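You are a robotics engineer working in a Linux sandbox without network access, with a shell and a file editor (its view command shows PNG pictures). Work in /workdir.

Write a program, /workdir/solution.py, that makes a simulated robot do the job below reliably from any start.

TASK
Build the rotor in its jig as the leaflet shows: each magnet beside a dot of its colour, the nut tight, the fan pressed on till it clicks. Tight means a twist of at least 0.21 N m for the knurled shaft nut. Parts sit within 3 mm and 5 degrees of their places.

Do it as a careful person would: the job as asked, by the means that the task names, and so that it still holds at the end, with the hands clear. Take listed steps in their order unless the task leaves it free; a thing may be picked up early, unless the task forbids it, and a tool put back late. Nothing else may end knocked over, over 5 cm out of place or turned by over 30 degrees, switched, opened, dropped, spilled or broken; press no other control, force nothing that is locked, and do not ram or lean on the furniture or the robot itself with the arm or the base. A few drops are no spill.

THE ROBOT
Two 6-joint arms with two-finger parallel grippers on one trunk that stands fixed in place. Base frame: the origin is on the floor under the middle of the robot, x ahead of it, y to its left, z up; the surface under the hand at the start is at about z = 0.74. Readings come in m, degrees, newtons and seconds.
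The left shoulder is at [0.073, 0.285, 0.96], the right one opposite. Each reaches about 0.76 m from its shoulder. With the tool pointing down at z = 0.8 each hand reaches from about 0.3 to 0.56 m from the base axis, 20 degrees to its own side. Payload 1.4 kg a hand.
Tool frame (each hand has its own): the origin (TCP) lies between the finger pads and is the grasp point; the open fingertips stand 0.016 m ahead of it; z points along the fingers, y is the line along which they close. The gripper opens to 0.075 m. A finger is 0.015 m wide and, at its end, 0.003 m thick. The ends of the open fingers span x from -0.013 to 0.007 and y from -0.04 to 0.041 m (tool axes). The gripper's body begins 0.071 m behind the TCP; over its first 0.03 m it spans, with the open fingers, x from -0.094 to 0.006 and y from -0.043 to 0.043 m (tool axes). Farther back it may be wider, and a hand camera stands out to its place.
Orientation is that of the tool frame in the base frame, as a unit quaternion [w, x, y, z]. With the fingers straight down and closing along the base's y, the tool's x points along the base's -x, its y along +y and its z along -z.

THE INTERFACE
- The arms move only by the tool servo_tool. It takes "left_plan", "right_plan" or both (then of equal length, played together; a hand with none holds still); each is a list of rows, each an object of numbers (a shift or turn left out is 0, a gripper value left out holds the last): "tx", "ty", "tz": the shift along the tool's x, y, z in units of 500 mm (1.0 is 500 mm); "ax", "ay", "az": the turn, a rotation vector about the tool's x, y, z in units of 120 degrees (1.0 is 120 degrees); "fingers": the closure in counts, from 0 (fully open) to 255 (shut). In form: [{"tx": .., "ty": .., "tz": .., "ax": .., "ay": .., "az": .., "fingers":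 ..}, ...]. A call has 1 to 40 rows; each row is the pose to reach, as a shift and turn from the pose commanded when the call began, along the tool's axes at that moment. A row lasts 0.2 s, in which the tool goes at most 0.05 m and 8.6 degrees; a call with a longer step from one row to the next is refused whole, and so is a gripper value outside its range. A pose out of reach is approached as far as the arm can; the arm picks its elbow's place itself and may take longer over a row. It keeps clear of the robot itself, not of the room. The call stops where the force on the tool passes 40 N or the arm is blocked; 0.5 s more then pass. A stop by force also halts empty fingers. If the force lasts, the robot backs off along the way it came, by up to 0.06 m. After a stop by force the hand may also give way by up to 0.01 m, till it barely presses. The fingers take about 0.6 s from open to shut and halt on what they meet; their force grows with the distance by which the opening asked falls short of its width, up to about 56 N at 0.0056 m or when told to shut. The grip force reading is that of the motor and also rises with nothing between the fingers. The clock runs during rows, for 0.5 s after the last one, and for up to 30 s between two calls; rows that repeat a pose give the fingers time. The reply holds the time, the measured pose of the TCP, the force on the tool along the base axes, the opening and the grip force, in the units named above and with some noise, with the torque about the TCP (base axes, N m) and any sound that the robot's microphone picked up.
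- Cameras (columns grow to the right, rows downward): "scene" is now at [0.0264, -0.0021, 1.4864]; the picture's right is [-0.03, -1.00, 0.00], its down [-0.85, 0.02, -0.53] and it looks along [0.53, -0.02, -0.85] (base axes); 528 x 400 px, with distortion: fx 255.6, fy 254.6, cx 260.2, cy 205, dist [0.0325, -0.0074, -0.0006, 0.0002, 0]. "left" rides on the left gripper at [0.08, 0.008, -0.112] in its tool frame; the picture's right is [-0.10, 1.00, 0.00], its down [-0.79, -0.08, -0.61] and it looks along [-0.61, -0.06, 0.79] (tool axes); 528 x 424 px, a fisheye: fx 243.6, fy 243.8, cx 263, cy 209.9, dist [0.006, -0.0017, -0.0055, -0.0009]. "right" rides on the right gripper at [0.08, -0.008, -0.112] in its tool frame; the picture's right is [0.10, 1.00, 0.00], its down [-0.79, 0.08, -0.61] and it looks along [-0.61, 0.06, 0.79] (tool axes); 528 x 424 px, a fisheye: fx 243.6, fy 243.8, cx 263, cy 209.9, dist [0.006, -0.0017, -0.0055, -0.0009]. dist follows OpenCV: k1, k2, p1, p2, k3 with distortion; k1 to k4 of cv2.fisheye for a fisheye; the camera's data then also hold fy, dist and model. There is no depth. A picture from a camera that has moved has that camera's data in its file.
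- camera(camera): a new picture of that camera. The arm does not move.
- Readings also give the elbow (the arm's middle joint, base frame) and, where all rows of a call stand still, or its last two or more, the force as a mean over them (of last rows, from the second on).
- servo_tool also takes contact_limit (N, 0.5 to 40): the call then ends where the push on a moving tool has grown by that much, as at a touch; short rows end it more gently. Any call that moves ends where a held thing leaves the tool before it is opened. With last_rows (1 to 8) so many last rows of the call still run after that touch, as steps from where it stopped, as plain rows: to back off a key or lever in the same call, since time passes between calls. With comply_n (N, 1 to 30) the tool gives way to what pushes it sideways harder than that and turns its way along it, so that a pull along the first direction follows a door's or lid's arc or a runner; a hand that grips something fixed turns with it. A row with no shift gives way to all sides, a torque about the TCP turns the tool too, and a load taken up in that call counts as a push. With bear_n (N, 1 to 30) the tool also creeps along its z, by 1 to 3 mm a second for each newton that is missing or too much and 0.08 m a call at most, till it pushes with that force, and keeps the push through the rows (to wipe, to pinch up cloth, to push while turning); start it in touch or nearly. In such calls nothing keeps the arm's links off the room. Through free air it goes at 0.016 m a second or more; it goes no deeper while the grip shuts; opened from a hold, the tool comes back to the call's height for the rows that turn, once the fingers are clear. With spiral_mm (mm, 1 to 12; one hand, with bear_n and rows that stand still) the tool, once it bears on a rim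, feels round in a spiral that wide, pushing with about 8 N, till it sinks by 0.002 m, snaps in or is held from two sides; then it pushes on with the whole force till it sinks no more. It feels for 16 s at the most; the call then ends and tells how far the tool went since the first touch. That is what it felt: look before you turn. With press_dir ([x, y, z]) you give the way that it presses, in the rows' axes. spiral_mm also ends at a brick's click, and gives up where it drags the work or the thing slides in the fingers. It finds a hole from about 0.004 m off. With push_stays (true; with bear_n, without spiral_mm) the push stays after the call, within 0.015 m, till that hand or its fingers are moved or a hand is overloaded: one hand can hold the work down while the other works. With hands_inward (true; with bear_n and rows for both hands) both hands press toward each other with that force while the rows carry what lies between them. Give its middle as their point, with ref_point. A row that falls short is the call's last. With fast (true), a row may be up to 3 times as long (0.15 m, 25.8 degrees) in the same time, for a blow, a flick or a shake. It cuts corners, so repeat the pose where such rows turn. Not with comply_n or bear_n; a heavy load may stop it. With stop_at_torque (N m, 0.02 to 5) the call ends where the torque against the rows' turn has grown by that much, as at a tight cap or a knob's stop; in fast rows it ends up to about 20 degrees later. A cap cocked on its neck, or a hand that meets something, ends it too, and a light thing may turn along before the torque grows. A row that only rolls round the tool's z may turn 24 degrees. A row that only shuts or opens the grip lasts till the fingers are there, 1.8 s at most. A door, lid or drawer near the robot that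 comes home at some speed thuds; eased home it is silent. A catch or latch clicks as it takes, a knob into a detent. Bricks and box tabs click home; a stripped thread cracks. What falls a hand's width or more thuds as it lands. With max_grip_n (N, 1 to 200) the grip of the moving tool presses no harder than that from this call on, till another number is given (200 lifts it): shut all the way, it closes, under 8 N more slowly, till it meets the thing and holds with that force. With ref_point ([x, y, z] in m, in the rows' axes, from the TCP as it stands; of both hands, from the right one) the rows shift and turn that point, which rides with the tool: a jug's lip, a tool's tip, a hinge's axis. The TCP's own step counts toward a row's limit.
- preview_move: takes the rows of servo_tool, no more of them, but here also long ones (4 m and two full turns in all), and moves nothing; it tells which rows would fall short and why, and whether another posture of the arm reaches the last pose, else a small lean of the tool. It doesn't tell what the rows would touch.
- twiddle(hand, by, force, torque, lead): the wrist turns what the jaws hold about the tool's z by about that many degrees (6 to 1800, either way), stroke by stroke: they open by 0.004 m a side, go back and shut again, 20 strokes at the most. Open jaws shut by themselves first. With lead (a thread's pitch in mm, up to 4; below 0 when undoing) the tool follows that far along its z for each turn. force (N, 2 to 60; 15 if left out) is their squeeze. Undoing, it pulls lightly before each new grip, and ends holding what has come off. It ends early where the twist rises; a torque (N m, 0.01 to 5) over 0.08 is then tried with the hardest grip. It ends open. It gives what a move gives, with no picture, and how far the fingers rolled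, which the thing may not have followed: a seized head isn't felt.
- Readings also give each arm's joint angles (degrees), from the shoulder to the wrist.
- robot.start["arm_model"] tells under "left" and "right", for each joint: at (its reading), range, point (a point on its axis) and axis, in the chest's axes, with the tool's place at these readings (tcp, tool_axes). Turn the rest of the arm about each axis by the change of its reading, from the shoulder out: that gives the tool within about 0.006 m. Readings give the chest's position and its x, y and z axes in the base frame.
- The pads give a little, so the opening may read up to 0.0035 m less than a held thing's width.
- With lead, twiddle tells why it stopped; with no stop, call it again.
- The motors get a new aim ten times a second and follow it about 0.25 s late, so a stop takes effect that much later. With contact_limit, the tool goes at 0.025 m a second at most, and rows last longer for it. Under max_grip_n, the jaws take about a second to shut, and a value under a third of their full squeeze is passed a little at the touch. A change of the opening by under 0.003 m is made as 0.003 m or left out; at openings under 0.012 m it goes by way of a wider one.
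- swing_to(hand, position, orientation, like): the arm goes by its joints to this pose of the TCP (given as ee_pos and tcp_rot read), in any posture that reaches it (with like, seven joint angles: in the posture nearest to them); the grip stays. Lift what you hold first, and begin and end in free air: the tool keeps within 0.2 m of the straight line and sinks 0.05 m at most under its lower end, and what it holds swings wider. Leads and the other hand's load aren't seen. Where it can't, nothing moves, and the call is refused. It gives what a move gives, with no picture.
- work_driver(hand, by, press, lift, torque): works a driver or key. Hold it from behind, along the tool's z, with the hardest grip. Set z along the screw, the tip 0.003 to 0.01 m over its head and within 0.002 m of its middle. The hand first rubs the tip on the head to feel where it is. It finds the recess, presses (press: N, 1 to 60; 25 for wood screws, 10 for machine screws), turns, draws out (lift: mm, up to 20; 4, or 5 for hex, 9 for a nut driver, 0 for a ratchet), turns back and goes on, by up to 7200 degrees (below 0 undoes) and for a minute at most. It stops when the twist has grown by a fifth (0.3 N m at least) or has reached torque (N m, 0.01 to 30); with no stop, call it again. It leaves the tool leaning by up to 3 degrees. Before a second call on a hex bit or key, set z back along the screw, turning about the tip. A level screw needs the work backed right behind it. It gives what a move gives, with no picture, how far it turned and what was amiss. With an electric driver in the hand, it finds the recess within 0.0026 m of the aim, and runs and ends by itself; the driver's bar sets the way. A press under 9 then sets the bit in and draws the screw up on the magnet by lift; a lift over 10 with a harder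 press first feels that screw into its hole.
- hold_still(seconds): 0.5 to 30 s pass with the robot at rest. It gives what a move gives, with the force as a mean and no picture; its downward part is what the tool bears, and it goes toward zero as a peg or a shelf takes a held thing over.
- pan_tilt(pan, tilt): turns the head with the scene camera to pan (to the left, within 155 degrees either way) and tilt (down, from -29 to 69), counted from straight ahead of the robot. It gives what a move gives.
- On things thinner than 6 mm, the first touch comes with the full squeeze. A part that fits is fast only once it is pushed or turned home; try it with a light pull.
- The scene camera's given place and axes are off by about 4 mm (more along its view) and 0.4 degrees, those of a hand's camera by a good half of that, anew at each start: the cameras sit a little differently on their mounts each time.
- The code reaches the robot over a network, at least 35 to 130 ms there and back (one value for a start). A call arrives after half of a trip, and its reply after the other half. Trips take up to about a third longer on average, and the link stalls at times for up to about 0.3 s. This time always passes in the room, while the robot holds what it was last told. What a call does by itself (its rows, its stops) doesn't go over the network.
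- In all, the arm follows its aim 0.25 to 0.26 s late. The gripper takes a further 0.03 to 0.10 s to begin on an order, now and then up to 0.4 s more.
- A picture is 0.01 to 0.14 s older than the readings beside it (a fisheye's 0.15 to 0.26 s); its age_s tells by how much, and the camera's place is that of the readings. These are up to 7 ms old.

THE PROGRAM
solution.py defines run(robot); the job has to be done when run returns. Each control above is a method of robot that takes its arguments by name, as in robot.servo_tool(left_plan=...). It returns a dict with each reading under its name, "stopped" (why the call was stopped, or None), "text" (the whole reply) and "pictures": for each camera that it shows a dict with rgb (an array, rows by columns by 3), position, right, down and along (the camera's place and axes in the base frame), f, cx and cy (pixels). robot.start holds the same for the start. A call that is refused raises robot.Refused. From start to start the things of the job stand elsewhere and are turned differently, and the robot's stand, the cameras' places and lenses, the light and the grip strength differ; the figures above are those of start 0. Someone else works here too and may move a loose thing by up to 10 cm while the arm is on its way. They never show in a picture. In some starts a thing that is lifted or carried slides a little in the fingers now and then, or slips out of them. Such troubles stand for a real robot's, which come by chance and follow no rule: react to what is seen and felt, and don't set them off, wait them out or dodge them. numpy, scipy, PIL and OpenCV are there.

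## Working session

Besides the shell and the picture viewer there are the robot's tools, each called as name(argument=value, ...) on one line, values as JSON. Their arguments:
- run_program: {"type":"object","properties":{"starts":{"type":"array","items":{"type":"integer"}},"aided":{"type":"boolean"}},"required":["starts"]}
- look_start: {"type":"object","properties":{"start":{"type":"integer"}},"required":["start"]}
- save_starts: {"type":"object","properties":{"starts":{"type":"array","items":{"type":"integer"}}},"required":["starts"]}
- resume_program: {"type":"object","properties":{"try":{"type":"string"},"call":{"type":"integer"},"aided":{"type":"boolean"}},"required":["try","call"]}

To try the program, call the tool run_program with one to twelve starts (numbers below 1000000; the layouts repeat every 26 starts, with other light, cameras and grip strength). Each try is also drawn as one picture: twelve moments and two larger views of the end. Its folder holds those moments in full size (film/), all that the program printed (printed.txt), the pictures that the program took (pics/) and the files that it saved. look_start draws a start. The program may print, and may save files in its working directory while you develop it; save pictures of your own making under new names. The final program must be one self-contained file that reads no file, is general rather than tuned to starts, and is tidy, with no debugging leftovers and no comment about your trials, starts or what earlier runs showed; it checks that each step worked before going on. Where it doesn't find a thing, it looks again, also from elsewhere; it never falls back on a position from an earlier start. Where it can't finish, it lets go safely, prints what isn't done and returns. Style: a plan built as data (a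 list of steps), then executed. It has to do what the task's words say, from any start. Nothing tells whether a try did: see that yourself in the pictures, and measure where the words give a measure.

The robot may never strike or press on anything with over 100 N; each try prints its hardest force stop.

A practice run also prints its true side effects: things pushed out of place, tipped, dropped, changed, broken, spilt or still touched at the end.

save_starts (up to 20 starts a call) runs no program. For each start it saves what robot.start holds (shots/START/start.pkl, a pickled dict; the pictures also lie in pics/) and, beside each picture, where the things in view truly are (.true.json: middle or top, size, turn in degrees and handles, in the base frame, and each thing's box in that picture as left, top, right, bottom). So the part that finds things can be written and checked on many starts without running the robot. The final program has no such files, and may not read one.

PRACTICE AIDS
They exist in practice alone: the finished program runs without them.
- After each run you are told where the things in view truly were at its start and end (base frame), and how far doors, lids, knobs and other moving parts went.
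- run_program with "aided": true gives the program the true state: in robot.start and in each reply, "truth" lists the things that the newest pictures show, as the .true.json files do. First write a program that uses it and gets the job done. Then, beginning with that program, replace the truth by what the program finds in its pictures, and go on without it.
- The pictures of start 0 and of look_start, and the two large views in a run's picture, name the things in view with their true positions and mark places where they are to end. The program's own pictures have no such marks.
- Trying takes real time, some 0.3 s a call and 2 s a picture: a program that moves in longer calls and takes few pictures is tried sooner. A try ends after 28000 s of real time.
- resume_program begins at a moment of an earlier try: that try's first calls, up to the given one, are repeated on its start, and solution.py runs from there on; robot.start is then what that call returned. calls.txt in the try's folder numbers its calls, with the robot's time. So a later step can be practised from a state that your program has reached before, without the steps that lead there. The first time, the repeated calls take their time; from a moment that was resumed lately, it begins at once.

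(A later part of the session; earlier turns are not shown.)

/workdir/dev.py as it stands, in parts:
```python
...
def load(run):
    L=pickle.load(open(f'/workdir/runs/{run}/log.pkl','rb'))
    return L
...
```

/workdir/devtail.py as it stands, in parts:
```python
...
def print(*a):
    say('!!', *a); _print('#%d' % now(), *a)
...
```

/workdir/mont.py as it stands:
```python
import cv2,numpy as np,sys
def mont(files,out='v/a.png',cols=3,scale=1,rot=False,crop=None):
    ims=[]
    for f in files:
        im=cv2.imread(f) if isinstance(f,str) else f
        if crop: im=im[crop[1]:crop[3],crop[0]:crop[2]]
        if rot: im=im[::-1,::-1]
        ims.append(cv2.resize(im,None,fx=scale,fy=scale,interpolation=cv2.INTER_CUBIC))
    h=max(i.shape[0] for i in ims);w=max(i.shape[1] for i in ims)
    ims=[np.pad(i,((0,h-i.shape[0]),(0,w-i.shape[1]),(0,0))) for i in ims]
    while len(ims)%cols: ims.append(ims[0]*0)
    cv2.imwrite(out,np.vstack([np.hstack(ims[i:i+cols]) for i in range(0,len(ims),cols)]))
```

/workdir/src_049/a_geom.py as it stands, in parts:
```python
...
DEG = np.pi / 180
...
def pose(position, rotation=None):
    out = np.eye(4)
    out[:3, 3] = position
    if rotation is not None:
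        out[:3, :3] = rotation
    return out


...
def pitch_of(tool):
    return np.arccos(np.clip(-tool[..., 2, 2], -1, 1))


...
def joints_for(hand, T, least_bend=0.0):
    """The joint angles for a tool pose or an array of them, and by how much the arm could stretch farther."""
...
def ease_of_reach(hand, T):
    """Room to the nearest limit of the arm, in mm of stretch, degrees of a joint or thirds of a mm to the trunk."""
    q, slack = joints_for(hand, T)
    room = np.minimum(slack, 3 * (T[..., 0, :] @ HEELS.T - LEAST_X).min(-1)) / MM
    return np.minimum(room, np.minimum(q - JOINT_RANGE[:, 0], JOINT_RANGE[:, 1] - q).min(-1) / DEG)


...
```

run_program(starts=[76,77,78,79,80,81,82,83,84,85,86,87], aided=true)

```text
start 76: the program ran to its end; ended at 1372 s after 972 calls; force stops 0; side effects: none; picture: runs/053_start76/film.png
truly, at the start (base frame, m): collared shaft middle [0.631, -0.041, 0.797], turned 177.0 degrees; slotted core middle [0.441, 0.01, 0.756], turned 148.0 degrees; brass end ring middle [0.564, 0.236, 0.747], turned 128.0 degrees; red magnet middle [0.375, -0.165, 0.761], turned -54.0 degrees; blue magnet middle [0.403, -0.203, 0.761], turned -54.0 degrees; red magnet middle [0.431, -0.241, 0.761], turned -54.0 degrees; blue magnet middle [0.414, -0.137, 0.761], turned -54.0 degrees; red magnet middle [0.442, -0.174, 0.761], turned -54.0 degrees; blue magnet middle [0.469, -0.212, 0.761], turned -54.0 degrees; knurled shaft nut middle [0.614, -0.129, 0.746], turned 44.0 degrees; cooling fan middle [0.577, -0.241, 0.747], turned 76.0 degrees; magnet holder middle [0.422, -0.189, 0.747], turned -54.0 degrees; shaft holder middle [0.605, 0.04, 0.754], turned -90.0 degrees
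truly, at the end (base frame, m): collared shaft middle [0.535, -0.1, 0.814], turned -89.0 degrees; slotted core middle [0.535, -0.1, 0.811], turned -91.0 degrees; brass end ring middle [0.535, -0.1, 0.833], turned 127.0 degrees; cooling fan middle [0.535, -0.1, 0.862], turned 63.0 degrees; magnet holder middle [0.424, -0.188, 0.747], turned -55.0 degrees
#254 put a magnet into slot 1: the red won't go on
#972 done, twist 0.36 t 1372.0

start 77: the program ran to its end; ended at 1264 s after 822 calls; force stops 0; side effects: none; picture: runs/053_start77/film.png
truly, at the start (base frame, m): collared shaft middle [0.653, 0.086, 0.797], turned 154.0 degrees; slotted core middle [0.48, 0.18, 0.756], turned -80.0 degrees; brass end ring middle [0.517, 0.33, 0.747], turned -63.0 degrees; red magnet middle [0.342, -0.004, 0.761], turned -73.0 degrees; blue magnet middle [0.356, -0.049, 0.761], turned -73.0 degrees; red magnet middle [0.37, -0.094, 0.761], turned -73.0 degrees; blue magnet middle [0.388, 0.01, 0.761], turned -73.0 degrees; red magnet middle [0.402, -0.035, 0.761], turned -73.0 degrees; blue magnet middle [0.415, -0.08, 0.761], turned -73.0 degrees; knurled shaft nut middle [0.633, 0.013, 0.746], turned 113.0 degrees; cooling fan middle [0.652, -0.07, 0.747], turned 63.0 degrees; magnet holder middle [0.379, -0.042, 0.747], turned -73.0 degrees; shaft holder middle [0.605, 0.19, 0.754], turned -90.0 degrees
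truly, at the end (base frame, m): collared shaft middle [0.535, 0.05, 0.814], turned -89.0 degrees; slotted core middle [0.535, 0.049, 0.811], turned -88.0 degrees; brass end ring middle [0.535, 0.049, 0.833], turned -136.0 degrees; knurled shaft nut middle [0.535, 0.05, 0.846], turned 77.0 degrees; cooling fan middle [0.535, 0.05, 0.862], turned 67.0 degrees
#822 done, twist 0.40 t 1264.4

start 78: the program ran to its end; ended at 1107 s after 767 calls; force stops 0; side effects: none; picture: runs/053_start78/film.png
truly, at the start (base frame, m): collared shaft middle [0.423, 0.203, 0.797], turned -64.0 degrees; slotted core middle [0.344, 0.042, 0.756], turned -101.0 degrees; brass end ring middle [0.614, -0.154, 0.747], turned -115.0 degrees; red magnet middle [0.402, -0.17, 0.761], turned -71.0 degrees; blue magnet middle [0.417, -0.215, 0.761], turned -71.0 degrees; red magnet middle [0.432, -0.259, 0.761], turned -71.0 degrees; blue magnet middle [0.447, -0.155, 0.761], turned -71.0 degrees; red magnet middle [0.462, -0.199, 0.761], turned -71.0 degrees; blue magnet middle [0.477, -0.244, 0.761], turned -71.0 degrees; knurled shaft nut middle [0.589, -0.225, 0.746], turned 67.0 degrees; cooling fan middle [0.665, -0.308, 0.747], turned -167.0 degrees; magnet holder middle [0.439, -0.207, 0.747], turned -71.0 degrees; shaft holder middle [0.605, 0.04, 0.754], turned -90.0 degrees
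truly, at the end (base frame, m): collared shaft middle [0.535, -0.1, 0.814], turned -89.0 degrees; slotted core middle [0.535, -0.1, 0.811], turned -90.0 degrees; brass end ring middle [0.535, -0.1, 0.833], turned -117.0 degrees; red magnet middle [0.545, -0.082, 0.811], turned -29.0 degrees; blue magnet middle [0.525, -0.082, 0.811], turned 31.0 degrees; red magnet middle [0.546, -0.118, 0.811], turned 31.0 degrees; blue magnet middle [0.556, -0.1, 0.811], turned -89.0 degrees; red magnet middle [0.514, -0.1, 0.811], turned -89.0 degrees; blue magnet middle [0.525, -0.118, 0.811], turned -30.0 degrees; knurled shaft nut middle [0.535, -0.1, 0.846], turned 86.0 degrees; cooling fan middle [0.535, -0.1, 0.862], turned -124.0 degrees; magnet holder middle [0.443, -0.205, 0.747], turned -72.0 degrees
#324 lay the end ring on: the ring isn't where it was
#767 done, twist 0.40 t 1107.0

start 79: the program ran to its end; ended at 1166 s after 808 calls; force stops 0; side effects: none; picture: runs/053_start79/film.png
truly, at the start (base frame, m): collared shaft middle [0.442, 0.198, 0.797], turned -151.0 degrees; slotted core middle [0.498, 0.067, 0.756], turned -99.0 degrees; brass end ring middle [0.65, -0.15, 0.747], turned 98.0 degrees; red magnet middle [0.45, -0.26, 0.761], turned -112.0 degrees; blue magnet middle [0.432, -0.304, 0.761], turned -112.0 degrees; red magnet middle [0.414, -0.347, 0.761], turned -112.0 degrees; blue magnet middle [0.494, -0.278, 0.761], turned -112.0 degrees; red magnet middle [0.477, -0.321, 0.761], turned -112.0 degrees; blue magnet middle [0.459, -0.365, 0.761], turned -112.0 degrees; knurled shaft nut middle [0.588, -0.253, 0.746], turned 127.0 degrees; cooling fan middle [0.784, -0.277, 0.747], turned 12.0 degrees; magnet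 holder middle [0.454, -0.313, 0.747], turned -112.0 degrees; shaft holder middle [0.605, 0.04, 0.754], turned -90.0 degrees
truly, at the end (base frame, m): collared shaft middle [0.535, -0.1, 0.814], turned -89.0 degrees; slotted core middle [0.535, -0.1, 0.811], turned -89.0 degrees; brass end ring middle [0.535, -0.1, 0.833], turned 113.0 degrees; red magnet middle [0.545, -0.118, 0.811], turned -149.0 degrees; blue magnet middle [0.525, -0.082, 0.811], turned -149.0 degrees; blue magnet middle [0.525, -0.118, 0.811], turned -29.0 degrees; red magnet middle [0.515, -0.1, 0.811], turned -89.0 degrees; blue magnet middle [0.556, -0.1, 0.811], turned -89.0 degrees; knurled shaft nut middle [0.535, -0.1, 0.846], turned 161.0 degrees; cooling fan middle [0.535, -0.1, 0.862], turned 65.0 degrees; magnet holder middle [0.456, -0.313, 0.747], turned -111.0 degrees
#808 done, twist 0.44 t 1166.1

start 80: the program ran to its end; ended at 1447 s after 965 calls; force stops 0; side effects: none; picture: runs/053_start80/film.png
truly, at the start (base frame, m): collared shaft middle [0.395, 0.127, 0.797], turned -50.0 degrees; slotted core middle [0.647, 0.039, 0.756], turned -154.0 degrees; brass end ring middle [0.43, 0.221, 0.747], turned 126.0 degrees; red magnet middle [0.407, 0.003, 0.761], turned -55.0 degrees; blue magnet middle [0.434, -0.035, 0.761], turned -55.0 degrees; red magnet middle [0.461, -0.074, 0.761], turned -55.0 degrees; red magnet middle [0.473, -0.008, 0.761], turned -55.0 degrees; blue magnet middle [0.5, -0.046, 0.761], turned -55.0 degrees; knurled shaft nut middle [0.619, -0.086, 0.746], turned 108.0 degrees; cooling fan middle [0.673, -0.16, 0.747], turned -2.0 degrees; magnet holder middle [0.454, -0.022, 0.747], turned -55.0 degrees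; shaft holder middle [0.605, 0.24, 0.754], turned -90.0 degrees
truly, at the end (base frame, m): collared shaft middle [0.535, 0.1, 0.814], turned -89.0 degrees; slotted core middle [0.535, 0.1, 0.811], turned -88.0 degrees; brass end ring middle [0.535, 0.1, 0.833], turned 88.0 degrees; knurled shaft nut middle [0.535, 0.1, 0.846], turned 128.0 degrees; cooling fan middle [0.535, 0.1, 0.862], turned 31.0 degrees
#498 lay the end ring on: the ring slipped out of the fingers
#525 lay the end ring on: the ring slipped out of the fingers
#580 set the nut on: the nut isn't where it was
#965 done, twist 0.40 t 1447.3

start 81: the program ran to its end; ended at 1225 s after 731 calls; force stops 0; side effects: none; picture: runs/053_start81/film.png
truly, at the start (base frame, m): collared shaft middle [0.44, 0.122, 0.797], turned 103.0 degrees; slotted core middle [0.43, 0.009, 0.756], turned 153.0 degrees; brass end ring middle [0.457, 0.223, 0.747], turned -119.0 degrees; red magnet middle [0.422, -0.076, 0.761], turned -86.0 degrees; blue magnet middle [0.426, -0.123, 0.761], turned -86.0 degrees; red magnet middle [0.43, -0.17, 0.761], turned -86.0 degrees; blue magnet middle [0.47, -0.073, 0.761], turned -86.0 degrees; red magnet middle [0.474, -0.119, 0.761], turned -86.0 degrees; blue magnet middle [0.477, -0.166, 0.761], turned -86.0 degrees; knurled shaft nut middle [0.6, -0.118, 0.746], turned 76.0 degrees; cooling fan middle [0.711, -0.23, 0.747], turned -125.0 degrees; magnet holder middle [0.45, -0.121, 0.747], turned -86.0 degrees; shaft holder middle [0.605, 0.19, 0.754], turned -90.0 degrees
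truly, at the end (base frame, m): collared shaft middle [0.535, 0.05, 0.814], turned -89.0 degrees; slotted core middle [0.535, 0.05, 0.811], turned -90.0 degrees; brass end ring middle [0.535, 0.05, 0.833], turned -90.0 degrees; knurled shaft nut middle [0.535, 0.05, 0.846], turned 51.0 degrees; cooling fan middle [0.535, 0.05, 0.862], turned -92.0 degrees
#731 done, twist 0.38 t 1224.6

start 82: the program ran to its end; ended at 1533 s after 982 calls; force stops 0; side effects: none; picture: runs/053_start82/film.png
truly, at the start (base frame, m): collared shaft middle [0.659, 0.132, 0.797], turned 21.0 degrees; slotted core middle [0.387, 0.075, 0.756], turned 97.0 degrees; brass end ring middle [0.489, 0.452, 0.747], turned 142.0 degrees; red magnet middle [0.471, -0.055, 0.761], turned -90.0 degrees; blue magnet middle [0.471, -0.102, 0.761], turned -90.0 degrees; red magnet middle [0.472, -0.149, 0.761], turned -90.0 degrees; blue magnet middle [0.519, -0.055, 0.761], turned -90.0 degrees; red magnet middle [0.519, -0.102, 0.761], turned -90.0 degrees; blue magnet middle [0.52, -0.149, 0.761], turned -90.0 degrees; knurled shaft nut middle [0.685, 0.014, 0.746], turned 22.0 degrees; cooling fan middle [0.655, -0.088, 0.747], turned -38.0 degrees; magnet holder middle [0.495, -0.102, 0.747], turned -90.0 degrees; shaft holder middle [0.605, 0.24, 0.754], turned -90.0 degrees
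truly, at the end (base frame, m): collared shaft middle [0.535, 0.1, 0.814], turned -89.0 degrees; slotted core middle [0.535, 0.099, 0.811], turned -89.0 degrees; brass end ring middle [0.535, 0.099, 0.833], turned 139.0 degrees; knurled shaft nut middle [0.535, 0.1, 0.846], turned 13.0 degrees; cooling fan middle [0.535, 0.1, 0.862], turned -39.0 degrees
#189 set the shaft into the jig: the arm can't go there
#277 slide the core onto the shaft: the core isn't where it was
#585 lay the end ring on: the ring slipped out of the fingers
#982 done, twist 0.35 t 1533.3

start 83: the program ran to its end; ended at 1070 s after 743 calls; force stops 0; side effects: none; picture: runs/053_start83/film.png
truly, at the start (base frame, m): collared shaft middle [0.642, -0.242, 0.797], turned -162.0 degrees; slotted core middle [0.447, -0.16, 0.756], turned 141.0 degrees; brass end ring middle [0.482, 0.043, 0.747], turned -167.0 degrees; red magnet middle [0.483, -0.277, 0.761], turned -95.0 degrees; blue magnet middle [0.479, -0.324, 0.761], turned -95.0 degrees; red magnet middle [0.475, -0.371, 0.761], turned -95.0 degrees; blue magnet middle [0.531, -0.281, 0.761], turned -95.0 degrees; red magnet middle [0.527, -0.328, 0.761], turned -95.0 degrees; blue magnet middle [0.523, -0.375, 0.761], turned -95.0 degrees; knurled shaft nut middle [0.662, -0.109, 0.746], turned -147.0 degrees; cooling fan middle [0.685, -0.36, 0.747], turned 24.0 degrees; magnet holder middle [0.503, -0.326, 0.747], turned -95.0 degrees; shaft holder middle [0.605, 0.04, 0.754], turned -90.0 degrees
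truly, at the end (base frame, m): collared shaft middle [0.535, -0.1, 0.814], turned -89.0 degrees; slotted core middle [0.535, -0.1, 0.811], turned -90.0 degrees; brass end ring middle [0.535, -0.1, 0.833], turned -147.0 degrees; knurled shaft nut middle [0.535, -0.1, 0.846], turned 174.0 degrees; cooling fan middle [0.535, -0.1, 0.862], turned 68.0 degrees; magnet holder middle [0.503, -0.326, 0.747], turned -95.0 degrees
#743 done, twist 0.34 t 1069.6

start 84: the program ran to its end; ended at 1288 s after 866 calls; force stops 0; side effects: none; picture: runs/053_start84/film.png
truly, at the start (base frame, m): collared shaft middle [0.436, 0.118, 0.797], turned -36.0 degrees; slotted core middle [0.615, 0.381, 0.756], turned 30.0 degrees; brass end ring middle [0.465, 0.276, 0.747], turned 83.0 degrees; red magnet middle [0.414, -0.009, 0.761], turned -58.0 degrees; blue magnet middle [0.438, -0.049, 0.761], turned -58.0 degrees; red magnet middle [0.463, -0.089, 0.761], turned -58.0 degrees; blue magnet middle [0.455, 0.016, 0.761], turned -58.0 degrees; red magnet middle [0.479, -0.024, 0.761], turned -58.0 degrees; blue magnet middle [0.504, -0.064, 0.761], turned -58.0 degrees; knurled shaft nut middle [0.625, -0.064, 0.746], turned -44.0 degrees; cooling fan middle [0.647, -0.15, 0.747], turned 35.0 degrees
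truly, at the end (base frame, m): collared shaft middle [0.585, 0.05, 0.814], turned -89.0 degrees; slotted core middle [0.585, 0.05, 0.811], turned -89.0 degrees; brass end ring middle [0.585, 0.05, 0.833], turned 9.0 degrees; knurled shaft nut middle [0.585, 0.05, 0.846], turned -59.0 degrees; cooling fan middle [0.585, 0.05, 0.862], turned 57.0 degrees
#866 done, twist 0.30 t 1288.0

start 85: the program ran to its end; ended at 1791 s after 1169 calls; force stops 1, the hardest at 48 N; side effects: none; picture: runs/053_start85/film.png
truly, at the start (base frame, m): collared shaft middle [0.344, 0.137, 0.797], turned -103.0 degrees; slotted core middle [0.413, 0.029, 0.756], turned 6.0 degrees; brass end ring middle [0.511, 0.432, 0.747], turned -93.0 degrees; red magnet middle [0.453, -0.067, 0.761], turned -72.0 degrees; blue magnet middle [0.468, -0.112, 0.761], turned -72.0 degrees; red magnet middle [0.483, -0.156, 0.761], turned -72.0 degrees; blue magnet middle [0.498, -0.052, 0.761], turned -72.0 degrees; red magnet middle [0.513, -0.097, 0.761], turned -72.0 degrees; blue magnet middle [0.528, -0.141, 0.761], turned -72.0 degrees; knurled shaft nut middle [0.667, 0.012, 0.746], turned -144.0 degrees; cooling fan middle [0.656, -0.08, 0.747], turned 173.0 degrees; magnet holder middle [0.491, -0.104, 0.747], turned -72.0 degrees; shaft holder middle [0.655, 0.24, 0.754], turned -90.0 degrees
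truly, at the end (base frame, m): collared shaft middle [0.585, 0.1, 0.814], turned -88.0 degrees; slotted core middle [0.585, 0.1, 0.811], turned -89.0 degrees; brass end ring middle [0.585, 0.1, 0.833], turned -152.0 degrees; knurled shaft nut middle [0.585, 0.1, 0.846], turned -138.0 degrees; cooling fan middle [0.585, 0.1, 0.862], turned 161.0 degrees
#372 put a magnet into slot 4: the blue can't be found
#430 put a magnet into slot 4: stopped in row 5 (left hand): the force on the tool passed its limit at 48 N (the readings are from after the stop); the commanded pose is now the measured one
#452 put a magnet into slot 4: the blue can't be found
#529 put a magnet into slot 6: the blue isn't where it was
#1169 done, twist 0.42 t 1791.4

start 86: the program ran to its end; ended at 229 s after 157 calls; force stops 0; side effects: none; picture: runs/053_start86/film.png
truly, at the start (base frame, m): collared shaft middle [0.605, -0.061, 0.797], turned 102.0 degrees; slotted core middle [0.458, 0.056, 0.756], turned 60.0 degrees; brass end ring middle [0.346, -0.009, 0.747], turned -119.0 degrees; red magnet middle [0.302, -0.135, 0.761], turned -58.0 degrees; blue magnet middle [0.327, -0.175, 0.761], turned -58.0 degrees; red magnet middle [0.352, -0.215, 0.761], turned -58.0 degrees; blue magnet middle [0.343, -0.11, 0.761], turned -58.0 degrees; red magnet middle [0.368, -0.15, 0.761], turned -58.0 degrees; blue magnet middle [0.392, -0.19, 0.761], turned -58.0 degrees; knurled shaft nut middle [0.569, -0.174, 0.746], turned -63.0 degrees; cooling fan middle [0.57, -0.265, 0.747], turned -171.0 degrees; magnet holder middle [0.347, -0.163, 0.747], turned -58.0 degrees; shaft holder middle [0.555, 0.04, 0.754], turned -90.0 degrees
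truly, at the end (base frame, m): collared shaft middle [0.485, -0.1, 0.814], turned -90.0 degrees; slotted core middle [0.458, 0.056, 0.756], turned 60.0 degrees; brass end ring middle [0.346, -0.009, 0.747], turned -119.0 degrees; red magnet middle [0.302, -0.135, 0.761], turned -58.0 degrees; blue magnet middle [0.327, -0.175, 0.761], turned -58.0 degrees; red magnet middle [0.352, -0.215, 0.761], turned -58.0 degrees; blue magnet middle [0.343, -0.11, 0.761], turned -58.0 degrees; red magnet middle [0.368, -0.15, 0.761], turned -58.0 degrees; blue magnet middle [0.392, -0.19, 0.761], turned -58.0 degrees; knurled shaft nut middle [0.569, -0.174, 0.746], turned -63.0 degrees; cooling fan middle [0.57, -0.265, 0.747], turned -171.0 degrees; magnet holder middle [0.347, -0.163, 0.747], turned -58.0 degrees
#142 set the shaft into the jig: the arm can't go there
#145 letting go: the arm can't go there
#148 letting go: the arm can't go there
#151 letting go: the arm can't go there
#154 letting go: the arm can't go there
#157 NOT DONE set the shaft into the jig

start 87: the program ran to its end; ended at 1288 s after 803 calls; force stops 0; side effects: none; picture: runs/053_start87/film.png
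truly, at the start (base frame, m): collared shaft middle [0.519, 0.345, 0.797], turned -77.0 degrees; slotted core middle [0.424, 0.107, 0.756], turned -126.0 degrees; brass end ring middle [0.643, 0.009, 0.747], turned -53.0 degrees; red magnet middle [0.394, -0.132, 0.761], turned -84.0 degrees; blue magnet middle [0.399, -0.179, 0.761], turned -84.0 degrees; red magnet middle [0.404, -0.225, 0.761], turned -84.0 degrees; blue magnet middle [0.442, -0.127, 0.761], turned -84.0 degrees; red magnet middle [0.447, -0.174, 0.761], turned -84.0 degrees; blue magnet middle [0.452, -0.22, 0.761], turned -84.0 degrees; knurled shaft nut middle [0.51, -0.173, 0.746], turned -123.0 degrees; cooling fan middle [0.57, -0.314, 0.747], turned 54.0 degrees; magnet holder middle [0.423, -0.176, 0.747], turned -84.0 degrees
truly, at the end (base frame, m): collared shaft middle [0.535, 0.0, 0.814], turned -90.0 degrees; slotted core middle [0.535, 0.0, 0.811], turned -89.0 degrees; brass end ring middle [0.535, 0.0, 0.833], turned -68.0 degrees; knurled shaft nut middle [0.535, 0.0, 0.846], turned -101.0 degrees; cooling fan middle [0.535, 0.0, 0.862], turned 55.0 degrees; magnet holder middle [0.424, -0.176, 0.747], turned -84.0 degrees
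#154 put a magnet into slot 2: the blue slipped out of the fingers
#803 done, twist 0.36 t 1287.5
```

```bash
cd /workdir; cp -r src src_053; grep -v " look \| settle " runs/053_start86/trace.txt | cut -c1-330 | tail -62
```

```text
==== step 0 find the jig and the parts call 0 t 0.0 real 05:56:14
==== step 1 set the shaft into the jig call 21 t 35.5 real 05:56:54
located shaft (607.5 -62.5 0.1) tilt 0.0,0.0 yaw -168.0 TRUE (605 -61 0) tilt 0 yaw 192 
way shaft 14.7 right cost 2.7 w12 pitch 48 via (557.0 38.6 -0.0) tilt -0.0,-0.0 yaw -90.4
 #26 servo_tool r 200 F [4.5, 1.6, 0.8] M [-0.03, -0.03, -0.02] w 36.0 g 0.0 []
 #33 servo_tool r 45 F [-4.3, -1.3, 0.8] M [0.0, 0.07, 0.01] w 10.5 g 38.9 []
attached shaft (607.5 -62.6 0.2) tilt -0.1,-0.3 yaw -166.9 TRUE (605 -62 0) tilt 0 yaw 191
   feel 24.0 (0, 0, 0) -> [ 0.3  0.8 24.2] F [-0.1, -0.7, -0.1] TRUE (554 39 24) tilt 1 yaw 268
   feel 19.0 (0, 0, 0) -> [ 0.2  1.  19.1] F [0.1, 0.5, -1.4] TRUE (554 39 19) tilt 1 yaw 268
   feel 10.0 (0, 0, 0) -> [-0.3  0.1 10.5] F [0.0, 0.5, -1.7] TRUE (554 39 9) tilt 1 yaw 268
 #52 servo_tool r 200 F [-2.3, -1.7, -0.1] M [-0.04, 0.05, -0.03] w 35.5 g 0.0 []
located shaft (557.9 36.2 6.0) tilt 0.0,0.0 yaw -92.0 TRUE (554 38 8) tilt 0 yaw 268 
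way shaft 3.7 right cost 3.7 w12 pitch 43 direct
 #59 servo_tool r 200 F [0.6, -1.1, 0.2] M [-0.01, 0.0, 0.06] w 35.5 g 0.0 []
 #72 servo_tool r 45 F [-3.2, -2.3, 0.6] M [-0.01, 0.03, 0.02] w 10.7 g 36.0 []
attached shaft (558.4 36.1 6.2) tilt -0.2,0.2 yaw -93.1 TRUE (554 37 8) tilt 0 yaw 267
   feel 33.5 (0, 0, 0) -> [-1.   2.6 36.3] F [2.5, -0.8, 6.6] TRUE (485 -101 36) tilt 4 yaw -1
   feel 28.5 (0, 0, 0) -> [-2.8 13.1 35.7] F [1.3, -0.2, 7.0] TRUE (484 -97 34) tilt 7 yaw -2
   feel 33.5 (0, 0, 0) -> [-1.3 -0.1 37.2] F [-1.5, -1.7, 2.3] TRUE (485 -104 37) tilt 2 yaw -2
   feel 28.5 (0, 0, 0) -> [-1.6  4.2 36.7] F [-3.0, -0.8, 6.0] TRUE (485 -101 36) tilt 4 yaw -2
   feel 33.5 (-1.3, 0, 0) -> [-0.7 -0.3 37.6] F [2.1, -1.8, 4.4] TRUE (486 -104 37) tilt 2 yaw -2
   feel 28.5 (-1.3, 0, 0) -> [-2.4 10.3 37.4] F [-4.3, -1.0, 3.8] TRUE (486 -101 35) tilt 5 yaw -3
   feel 33.5 (1.3, 0, 0) -> [-0.2  1.8 36.9] F [-3.5, -0.2, 1.0] TRUE (485 -99 35) tilt 1 yaw -6
   feel 28.5 (1.3, 0, 0) -> [-0.1  2.3 31.8] F [2.7, -1.9, 1.1] TRUE (485 -99 30) tilt 1 yaw -6
   feel 21.8 (0, 0, 0) -> [-1.2  8.1 31.6] F [-2.8, 0.0, 4.2] TRUE (485 -98 29) tilt 3 yaw -6
   feel 21.8 (0, 0, 4) -> [-1.6  5.9 26.4] F [-4.5, 1.1, 0.3] TRUE (485 -98 24) tilt 2 yaw -2
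   feel 20.0 (0, 0, 4) -> [-1.7  6.7 26.3] F [-4.9, -0.7, 2.2] TRUE (485 -98 23) tilt 2 yaw -2
   feel 20.0 (0, 0, 8) -> [-0.6  0.7 23.8] F [-2.8, 0.1, 2.0] TRUE (485 -98 21) tilt 2 yaw 2
 #141 servo_tool r 200 F [0.1, 0.4, -0.7] M [-0.03, -0.05, 0.0] w 35.7 g 0.1 []
 #142 servo_tool r  F [-4.4, -0.4, 0.6] M [0.03, 0.0, 0.0] w 35.7 g 0.0 ['right hand out of reach, approached as far as the arm can: row 3 (row 3: joint 4 at its end (1 is at the shoulder); short by 0.007 m and 0.0 degrees)']
!! set the shaft into the jig: the arm can't go there
 #143 servo_tool r 200 F [-0.2, 0.5, 1.2] M [0.03, -0.02, -0.01] w 47.8 g 0.0 []
 #145 servo_tool r  F [3.3, -0.5, -0.2] M [0.02, -0.02, -0.06] w 47.8 g 0.2 ['right hand out of reach, approached as far as the arm can: row 6 (row 6: joint 4, 6 at its end (1 is at the shoulder); short by 0.004 m and 0.0 degrees)']
!! letting go: the arm can't go there
 #146 servo_tool r 200 F [4.1, -0.9, -0.1] M [-0.02, -0.02, -0.03] w 59.7 g 0.1 []
 #148 servo_tool r  F [2.8, -0.6, -0.9] M [-0.03, -0.02, -0.01] w 59.7 g 0.1 ['right hand out of reach, approached as far as the arm can: row 5 (row 5: joint 4, 6 at its end (1 is at the shoulder); short by 0.009 m and 1.0 degrees)']
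!! letting go: the arm can't go there
 #149 servo_tool r 200 F [1.9, 0.1, -0.9] M [0.03, 0.0, -0.01] w 71.7 g 0.0 []
 #151 servo_tool r  F [3.7, 0.6, -0.6] M [0.01, 0.02, -0.02] w 71.7 g 0.2 ['right hand out of reach, approached as far as the arm can: row 3 (row 3: joint 4, 6 at its end (1 is at the shoulder); short by 0.009 m and 1.0 degrees)']
!! letting go: the arm can't go there
 #152 servo_tool r 200 F [1.8, -0.5, -0.3] M [0.03, 0.01, -0.01] w 74.7 g 0.0 []
 #154 servo_tool r  F [2.4, -1.6, -0.2] M [0.0, -0.02, 0.0] w 74.7 g 0.1 ['right hand out of reach, approached as far as the arm can: row 2 (row 2: joint 4, 6 at its end (1 is at the shoulder); short by 0.009 m and 0.0 degrees)']
!! letting go: the arm can't go there
!! NOT DONE set the shaft into the jig
```

```bash
cd /workdir && cat tr.sh; cat sv.py | head -50; grep -v " look \| settle " runs/053_start82/trace.txt | cut -c1-300 | awk '/step 1 /,/step 2 /' | tail -50
```

```text
#!/bin/bash
# tr.sh run a b : trace lines between calls a and b
f=$(ls -d runs/$1 runs/$1* 2>/dev/null | head -1)/trace.txt
awk -v a=$2 -v b=$3 '{ if (match($0,/^ #[0-9]+/)) n=substr($0,3,RLENGTH-2)+0; if (n>=a && n<=b) print }' $f | sed -E 's/ M \[[^]]*\]//; s/servo_tool/st/; s/ bias \[[^]]*\]//; s/ \[\]$//; s/  +/ /g' | cut -c1-${4:-190}
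# sv.py run n,n,.. [half] [scale] [raw|before|both] [focus kind]
from dev import *
run=findrun(sys.argv[1]);ns=[int(a) for a in sys.argv[2].split(',')]
half=int(sys.argv[3]) if len(sys.argv)>3 else 100;scale=int(sys.argv[4]) if len(sys.argv)>4 else 3
mode=sys.argv[5] if len(sys.argv)>5 else 'after';focus=sys.argv[6] if len(sys.argv)>6 else None
ims=[]
for n,name,k,pic,b,a in looks(run):
    if n not in ns: continue
    w=unp(b if mode=='before' else a)
    if name!='scene': w.note(name,pic.told@inverse(MOUNT[name]))
    v=w.view(name,pic)
    p=carry(w.pose([t for t in w.things if t.kind==focus][0]),np.array([0,0,.02])) if focus else carry(w.tool(name),np.array([0.01,0,.03])) if name!='scene' else w.things[2].base[:3,3]
    u=v.pixel(p)
    for m in (['raw','after'] if mode=='both' else [mode]):
        im=overlay(w.scene(),pic,v.camera,scale,bodies=[] if m=='raw' else None)
        im=cv2.getRectSubPix(im,(2*half*scale,2*half*scale),(int(u[0]*scale),int(u[1]*scale)))
        im=np.ascontiguousarray(im if name=='scene' else im[::-1,::-1]);cv2.putText(im,str(n),(5,20),0,.7,(0,255,255),2);ims.append(im)
mont(ims,'v/a.png',cols=min(len(ims),max(1,1500//(2*half*scale))))
==== step 1 set the shaft into the jig call 22 t 39.6 real 05:57:37
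located shaft (662.6 127.1 0.0) tilt 0.0,0.0 yaw 108.0 TRUE (659 132 0) tilt 0 yaw 111 
way shaft 4.5 left cost 4.5 w12 pitch 50 direct
 #25 servo_tool l 200 F [-5.0, 1.7, -2.0] M [0.0, -0.02, -0.03] w 36.1 g 0.1 []
 #32 servo_tool l 45 F [-5.0, 1.9, 0.1] M [-0.06, 0.0, -0.02] w 10.6 g 41.3 []
attached shaft (663.0 125.9 0.2) tilt -0.2,-0.2 yaw 110.7 TRUE (660 132 0) tilt 0 yaw 111
   feel 33.5 (0, 0, 0) -> [-1.4 -0.1 38.2] F [0.9, 1.9, 5.2] TRUE (534 102 37) tilt 1 yaw 0
   feel 28.5 (0, 0, 0) -> [-1.3 -3.  37.6] F [-1.9, 2.3, 6.8] TRUE (534 100 36) tilt 3 yaw 0
   feel 33.5 (0, 0, 0) -> [ 0.9  0.3 38.4] F [-1.7, 1.2, 3.7] TRUE (536 103 38) tilt 1 yaw 0
   feel 28.5 (0, 0, 0) -> [ 0.8 -6.6 38.2] F [-0.7, 1.7, 5.5] TRUE (536 100 36) tilt 3 yaw 1
   feel 33.5 (-1.3, 0, 0) -> [ 0.5  1.8 38.8] F [-0.6, 1.2, 2.9] TRUE (536 104 38) tilt 0 yaw 1
   feel 28.5 (-1.3, 0, 0) -> [ 0.1 -8.3 38.7] F [1.9, 2.8, 6.1] TRUE (536 101 36) tilt 3 yaw 1
   feel 33.5 (1.3, 0, 0) -> [ 0.1 -1.6 39.1] F [-1.8, 1.5, 3.7] TRUE (536 104 37) tilt 1 yaw 3
   feel 28.5 (1.3, 0, 0) -> [ 0.4 -6.7 39. ] F [0.1, 1.6, 4.7] TRUE (536 102 37) tilt 1 yaw 4
   feel 33.5 (0, 1.2, 4) -> [ 0.6 -0.2 39.3] F [0.1, 2.7, 3.5] TRUE (537 105 37) tilt 3 yaw 5
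   feel 28.5 (0, 1.2, 4) -> [ 0.9 -4.  39.5] F [-1.0, 2.4, 3.6] TRUE (536 103 38) tilt 1 yaw 6
   feel 33.5 (0, -1.2, -4) -> [-1.2 -0.2 39.6] F [-4.4, 0.2, 3.0] TRUE (535 105 37) tilt 1 yaw 0
   feel 28.5 (0, -1.2, -4) -> [-0.9 -3.4 40.2] F [0.1, 2.0, 6.2] TRUE (535 103 38) tilt 1 yaw 1
   feel 33.5 (-2.8, 0, 0) -> [ 0.1  3.  40. ] F [-0.1, 1.0, 3.9] TRUE (536 110 38) tilt 1 yaw 4
   feel 28.5 (-2.8, 0, 0) -> [ 0.4  1.3 40.3] F [-0.4, 2.1, 4.9] TRUE (536 108 38) tilt 0 yaw 4
   feel 33.5 (2.8, 0, 0) -> [-0.2 -6.9 40.8] F [0.4, 1.8, 3.2] TRUE (536 104 37) tilt 1 yaw 4
   feel 33.5 (0, 0, 9) -> [ 1.  -3.8 42.9] F [0.4, 2.1, 6.2] TRUE (538 116 36) tilt 4 yaw 6
 #189 servo_tool l  F [-0.1, 0.6, 2.1] M [0.05, -0.12, 0.02] w 10.6 g 42.2 ['left hand out of reach, approached as far as the arm can: row 8 (row 8: joint 4 at its end (1 is at the shoulder); short by 0.006 m and 1.0 degrees)']
!! set the shaft into the jig: the arm can't go there
   feel 24.0 (0, 0, 0) -> [ 1.6  1.  27.8] F [-1.5, -0.7, 1.5] TRUE (606 240 27) tilt 3 yaw 50
   feel 19.0 (0, 0, 0) -> [ 5.2  0.6 27.4] F [-3.6, 0.7, 4.4] TRUE (608 240 26) tilt 4 yaw 50
   feel 24.0 (0, 0, 0) -> [ 0.   1.1 24.8] F [-2.7, 0.4, 0.3] TRUE (605 241 24) tilt 0 yaw 52
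   feel 19.0 (0, 0, 0) -> [ 0.2  1.1 18.5] F [-2.3, -1.2, -0.7] TRUE (606 241 17) tilt 0 yaw 52
   feel 10.0 (0, 0, 0) -> [ 0.2  0.1 11.4] F [-2.4, 0.9, -0.1] TRUE (605 240 10) tilt 0 yaw 52
 #225 servo_tool l 200 F [-1.0, -0.1, 0.8] M [0.02, 0.03, -0.03] w 26.6 g 0.1 []
 #227 servo_tool l 200 F [0.3, 0.4, -1.0] M [-0.03, 0.02, -0.01] w 75.0 g 0.1 []
rests shaft False [ 70.7 140.3   7.7] TRUE (605 241 8) tilt 0 yaw 52
located shaft (609.7 235.2 8.6) tilt 0.0,0.0 yaw 52.0 TRUE (605 241 8) tilt 0 yaw 52 
way shaft 1.0 left cost 1.0 w12 pitch 35 direct
 #234 servo_tool l 200 F [0.4, -0.5, 1.4] M [0.01, -0.01, 0.01] w 36.1 g 0.1 []
 #243 servo_tool l 45 F [3.2, -0.1, 0.3] M [0.0, 0.1, -0.03] w 10.6 g 44.8 []
attached shaft (609.8 236.7 8.6) tilt -0.2,0.0 yaw 51.8 TRUE (605 241 8) tilt 0 yaw 51
   feel 33.5 (0, 0, 0) -> [ 1.4 -1.9 34.6] F [-1.0, 0.8, -0.9] TRUE (536 99 34) tilt 1 yaw -4
   feel 28.5 (0, 0, 0) -> [ 1.2 -1.5 27.6] F [5.0, -1.4, -2.5] TRUE (536 100 27) tilt 1 yaw -4
   feel 20.0 (0, 0, 0) -> [ 1.1 -1.3 20.3] F [1.7, -0.9, -1.0] TRUE (535 100 20) tilt 0 yaw -3
 #264 servo_tool l 200 F [1.7, 0.1, -0.4] M [0.07, 0.04, 0.02] w 35.4 g 0.0 []
 #266 servo_tool l 200 F [0.3, -0.2, -0.8] M [-0.03, -0.01, 0.06] w 75.0 g 0.1 []
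rests shaft True [ 0.1  0.1 18.3] TRUE (535 100 17) tilt 0 yaw -3
==== step 2 slide the core onto the shaft call 268 t 353.6 real 06:04:14
```

```bash
cd /workdir && python3 - <<'E'
from dev import *
for run,a,b in (('053_start86',72,157),('053_start82',170,190)):
  L=load(run);print(run)
  for e in L:
    if e[0]=='call' and a<=e[1]<=b and e[2]!='camera' and (e[1]>136 or e[1]%8==0):
        h='right' if run.endswith('86') else 'left'
        r=e[4];w,x,y,z=r[h+'_tcp_rot'];T=pose(r[h+'_ee_pos'],Rotation.from_quat([x,y,z,w]).as_matrix())
        print(e[1],e[2],r[h+'_joint angles'],(joints_for(h,T)[0]/DEG).round(1),r[h+'_ee_pos'],'pitch %.0f'%(pitch_of(T)/DEG),'ease %.0f'%ease_of_reach(h,T))
print([ (j['range']) for j in L[0][1]['arm_model']['right']['joints']] if 'joints' in L[0][1]['arm_model']['right'] else L[0][1]['arm_model']['right'])
E
```

```text
053_start86
72 servo_tool [38.1, 54.8, 0.0, 62.3, 24.7, 110.2, 25.0] [ 38.   54.8  62.3  24.8 110.2  25. ] [0.554, 0.0358, 0.8435] pitch 42 ease 46
80 servo_tool [15.2, 43.9, 0.0, 70.0, 61.9, 48.3, -83.0] [ 15.2  43.8  70.1  61.8  48.3 -83. ] [0.486, -0.1037, 0.8788] pitch 42 ease 26
96 servo_tool [11.6, 46.1, 0.0, 69.9, 63.6, 38.0, -88.6] [ 11.6  46.2  69.8  63.7  38.  -88.7] [0.487, -0.1065, 0.8783] pitch 52 ease 24
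128 servo_tool [8.0, 48.0, 0.0, 76.2, 56.7, 22.1, -89.5] [  8.   48.1  76.2  56.7  22.2 -89.6] [0.4858, -0.1012, 0.8708] pitch 68 ease 20
136 servo_tool [7.7, 54.9, 0.0, 68.3, 67.8, 19.5, -99.5] [  7.7  54.8  68.4  67.7  19.5 -99.4] [0.4853, -0.0988, 0.8593] pitch 71 ease 17
138 servo_tool [7.8, 60.7, 0.0, 57.9, 81.5, 20.8, -109.1] [   7.8   60.7   58.    81.3   20.7 -108.9] [0.4851, -0.0995, 0.8575] pitch 71 ease 7
140 servo_tool [7.9, 61.0, 0.0, 57.3, 82.2, 21.0, -109.7] [   7.9   61.    57.3   82.3   21.  -109.7] [0.485, -0.0995, 0.858] pitch 70 ease 6
141 servo_tool [7.9, 61.0, 0.0, 57.0, 82.3, 20.5, -109.7] [   7.9   61.3   56.4   83.    20.5 -110.2] [0.4865, -0.0984, 0.8606] pitch 71 ease 5
142 servo_tool [6.6, 61.8, 0.0, 53.6, 87.8, 20.5, -112.4] [   6.6   61.9   53.3   88.1   20.6 -112.5] [0.4887, -0.1077, 0.8708] pitch 71 ease -0
143 servo_tool [6.7, 61.7, 0.0, 53.6, 87.9, 20.5, -112.4] [   6.7   61.8   53.4   88.    20.5 -112.4] [0.4885, -0.1074, 0.8713] pitch 71 ease -0
144 swing_to [6.7, 61.7, 0.0, 53.6, 87.9, 20.5, -112.4] [   6.7   61.8   53.5   88.    20.5 -112.4] [0.4884, -0.1073, 0.8713] pitch 71 ease 0
145 servo_tool [4.9, 52.8, 0.0, 66.3, 88.1, 20.7, -116.3] [   4.9   52.7   66.5   88.    20.7 -116.2] [0.4593, -0.1236, 0.893] pitch 72 ease 0
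146 servo_tool [4.9, 52.2, 0.0, 67.3, 87.7, 20.7, -116.3] [   4.9   52.1   67.5   87.3   20.7 -116. ] [0.4577, -0.1238, 0.8934] pitch 72 ease 1
147 swing_to [4.9, 52.2, 0.0, 67.5, 87.5, 20.7, -116.3] [   4.9   52.1   67.6   87.3   20.7 -116.2] [0.4574, -0.1236, 0.8929] pitch 72 ease 1
148 servo_tool [3.6, 45.6, 0.0, 75.3, 87.7, 20.9, -117.4] [   3.6   45.7   75.2   87.8   21.  -117.4] [0.4363, -0.1345, 0.9111] pitch 72 ease 0
149 servo_tool [3.7, 45.6, 0.0, 75.3, 87.7, 21.1, -117.4] [   3.7   45.6   75.3   87.6   21.2 -117.3] [0.4361, -0.1345, 0.911] pitch 72 ease 0
150 swing_to [3.7, 45.6, 0.0, 75.3, 87.7, 21.1, -117.4] [   3.7   45.7   75.2   87.8   21.1 -117.5] [0.436, -0.1344, 0.9106] pitch 72 ease 0
151 servo_tool [3.1, 42.5, 0.0, 78.8, 88.0, 21.3, -117.8] [   3.1   42.5   78.8   87.9   21.3 -117.9] [0.4253, -0.1394, 0.9199] pitch 72 ease 0
152 servo_tool [3.2, 42.2, 0.0, 79.1, 88.0, 21.3, -117.7] [   3.2   42.3   79.1   88.    21.2 -117.8] [0.424, -0.1388, 0.9206] pitch 72 ease -0
153 swing_to [3.2, 42.3, 0.0, 79.1, 88.0, 21.3, -117.8] [   3.2   42.2   79.1   87.9   21.2 -117.7] [0.424, -0.1386, 0.9204] pitch 72 ease 0
154 servo_tool [2.9, 40.7, 0.0, 80.9, 88.1, 21.3, -118.0] [   2.9   40.8   80.7   88.4   21.4 -118.1] [0.418, -0.141, 0.9248] pitch 72 ease -0
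155 swing_to [2.9, 40.7, 0.0, 80.9, 88.1, 21.3, -117.9] [   2.9   40.7   80.9   88.2   21.3 -117.9] [0.4179, -0.1407, 0.9245] pitch 72 ease -0
156 servo_tool [-20.7, 22.5, 0.0, 89.7, 77.1, 56.2, -56.0] [-20.7  22.5  89.8  77.1  56.1 -56. ] [0.3707, -0.3505, 0.9412] pitch 35 ease 11
157 servo_tool [-42.7, 5.8, 0.0, 98.1, 66.6, 89.3, 2.0] [-42.7   5.8  98.   66.7  89.3   1.9] [0.2793, -0.4975, 0.9783] pitch 10 ease 21
053_start82
170 servo_tool [3.5, 56.9, 0.0, 69.5, 43.1, 7.1, -77.1] [ -3.6  56.7  69.8  42.5 172.9  76.7] [0.5385, 0.1102, 0.8708] pitch 83 ease 5
171 servo_tool [3.9, 55.2, 0.0, 71.0, 41.5, 7.5, -75.1] [ -3.9  55.2  71.1  41.4 172.5  75.1] [0.536, 0.1079, 0.877] pitch 83 ease 6
173 servo_tool [3.1, 53.9, 0.0, 76.1, 33.2, 7.1, -70.2] [ -3.1  53.6  76.7  31.8 172.8  69.2] [0.5355, 0.114, 0.8699] pitch 83 ease 5
175 servo_tool [2.8, 54.9, 0.0, 73.6, 36.7, 8.0, -73.7] [ -2.8  55.   73.3  37.2 172.1  74. ] [0.5406, 0.1176, 0.8692] pitch 82 ease 6
176 servo_tool [2.8, 54.8, 0.0, 73.6, 36.7, 8.0, -73.7] [ -2.8  54.5  74.1  35.7 172.   73. ] [0.5405, 0.1173, 0.87] pitch 82 ease 6
177 servo_tool [2.8, 54.9, 0.0, 73.4, 37.2, 8.0, -73.9] [ -2.8  54.9  73.4  37.1 172.   73.9] [0.5402, 0.1174, 0.869] pitch 82 ease 6
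178 servo_tool [2.8, 53.9, 0.0, 75.8, 32.9, 7.8, -71.1] [ -2.8  54.   75.5  33.4 172.1  71.5] [0.5398, 0.1172, 0.8696] pitch 82 ease 6
179 servo_tool [2.8, 54.1, 0.0, 75.2, 34.0, 8.1, -71.8] [ -2.8  54.   75.6  33.3 171.9  71.4] [0.5397, 0.1178, 0.8687] pitch 82 ease 6
181 servo_tool [2.8, 55.4, 0.0, 72.4, 39.0, 8.0, -75.1] [ -2.8  55.3  72.6  38.8 171.9  74.9] [0.5398, 0.1173, 0.8686] pitch 82 ease 6
182 servo_tool [2.9, 54.6, 0.0, 74.1, 36.2, 7.7, -73.5] [ -2.9  54.7  74.   36.5 172.3  73.8] [0.5391, 0.1167, 0.8696] pitch 83 ease 6
183 servo_tool [2.8, 54.5, 0.0, 74.6, 35.1, 7.5, -72.8] [ -2.8  54.8  74.1  36.1 172.5  73.4] [0.5394, 0.117, 0.8693] pitch 83 ease 6
184 servo_tool [2.8, 54.5, 0.0, 74.4, 35.4, 7.8, -72.7] [ -2.8  54.7  74.   36.1 172.3  73.1] [0.5396, 0.117, 0.8697] pitch 83 ease 6
185 servo_tool [2.8, 54.6, 0.0, 74.4, 35.5, 7.8, -72.7] [ -2.8  54.4  74.7  34.8 172.2  72.2] [0.5397, 0.1173, 0.8691] pitch 82 ease 6
186 servo_tool [2.7, 54.6, 0.0, 74.3, 35.7, 7.9, -72.7] [ -2.7  54.7  74.1  36.  172.1  72.9] [0.5399, 0.1181, 0.869] pitch 82 ease 6
187 servo_tool [2.7, 55.8, 0.0, 73.5, 36.1, 6.0, -73.6] [ -2.7  55.9  73.4  36.3 174.   73.7] [0.5396, 0.1164, 0.8675] pitch 84 ease 4
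189 servo_tool [3.1, 71.6, 0.0, 40.8, 85.3, 7.3, -106.4] [ -3.1  71.6  40.9  85.3 172.7 106.5] [0.5407, 0.1145, 0.8706] pitch 83 ease 3
190 swing_to [3.0, 71.4, 0.0, 41.3, 85.0, 7.3, -106.5] [ -3.   71.6  40.8  85.5 172.6 106.8] [0.5407, 0.1148, 0.8709] pitch 83 ease 3
{'at': [-29.66, 5.39, 0.0, 101.97, 73.22, 90.41, -29.09], 'range': [[-148.0, 173.0], [-88.0, 118.0], [0.0, 0.0], [2.0, 175.0], [-88.0, 88.0], [2.0, 178.0], [-118.0, 118.0]], 'point': [[0.06, -0.3, -0.0409], [0.0774, -0.3099, 0.0], [0.0774, -0.3099, 0.0], [0.0989, -0.3221, 0.2628], [0.3177, -0.4467, 0.247], [0.3514, -0.4659, 0.1726], [0.3166, -0.4464, 0.1377]], 'axis': [[0.0, 0.0, 1.0], [0.4948, 0.869, 0.0], [0.0, 0.0, 0.0], [0.4948, 0.869, 0.0], [0.4948, 0.869, 0.0], [-0.869, 0.4948, 0.0101], [-0.0123, -0.0012, -0.9999]], 'slides': [False, False, False, False, False, False, False], 'tcp': [0.271, -0.4461, 0.0073], 'tool_axes': [[-0.9999, 0.0098, 0.0123], [0.0098, 1.0, -0.0013], [-0.0123, -0.0012, -0.9999]]}
```

```bash
cd /workdir && ./tr.sh 053_start86 59 100 170
```

```text
 #59 st r 200 F [0.6, -1.1, 0.2] w 35.5 g 0.0
 #62 look r [-1.6 0.8 0.4] ji89 st88 co70 sh65 nu96
 #63 settle 1 [0.3 1.8 0.5]
 #64 look r [-0.2 0.8 -0.2] ji80 st100 co63 sh60 nu90
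 #70 settle 6 [-0.3 1. -0.1]
 #71 look r [ 0.2 -0.4 -0.3] ji84 st100 co61 sh60 nu81
 #71 settle 0 [-1.3 1.2 -0. ]
 #72 st r 45 F [-3.2, -2.3, 0.6] w 10.7 g 36.0
attached shaft (558.4 36.1 6.2) tilt -0.2,0.2 yaw -93.1 TRUE (554 37 8) tilt 0 yaw 267
 #77 look r [ 0.3 -1.9 0.3] ho100 ji52 st64 co61 sh53 ri84 held shaft [ 0.2 0.3 -0.6 0.6 -0. -0.5]
 #79 look r [0.2 0.1 0.2] ho100 ji54 st62 co67 sh53 ri90 held shaft [-0.1 0.5 -0.1 0.5 0.1 -0. ]
 #81 settle 2 [0.3 0.6 1.1]
 #83 look r [-0.1 -0.3 0.2] ho95 ji54 st52 co70 sh54 ri92 held shaft [ 0.7 -3.9 -0.1 -2.3 -0.5 0.1]
 feel 33.5 (0, 0, 0) -> [-1. 2.6 36.3] F [2.5, -0.8, 6.6] TRUE (485 -101 36) tilt 4 yaw -1
 #85 look r [-0.7 1.2 0.4] ho92 ji56 st45 co65 sh24 ri87 held shaft [ 0. 0. -0. 0. -0. -0.]
 feel 28.5 (0, 0, 0) -> [-2.8 13.1 35.7] F [1.3, -0.2, 7.0] TRUE (484 -97 34) tilt 7 yaw -2
 #88 look r [-0.3 -0.6 -1.3] ho100 ji51 st60 co60 sh52 ri90 held shaft [ 1.6 -9.5 0.4 -6. -1.1 0.2]
 #91 look r [-0.2 0.6 0.1] ho100 ji57 st63 sh58 ri90 held shaft [ 0.4 -2.5 0.4 -1.6 -0.3 -1. ]
 #93 look r [-0.2 0.1 0. ] ho88 ji52 st26 co51 sh59 ri94 held shaft [ 0. -0.1 0.1 -0.1 -0. -0.4]
 #97 settle 4 [0.5 0.3 0.9]
 #99 look r [ 0.9 -1.7 0.5] ho86 ji52 st31 co45 sh61 ri91 held shaft [ 0.1 -0.8 0.1 -0.5 -0.1 -0.3]
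 feel 33.5 (0, 0, 0) -> [-1.3 -0.1 37.2] F [-1.5, -1.7, 2.3] TRUE (485 -104 37) tilt 2 yaw -2
```

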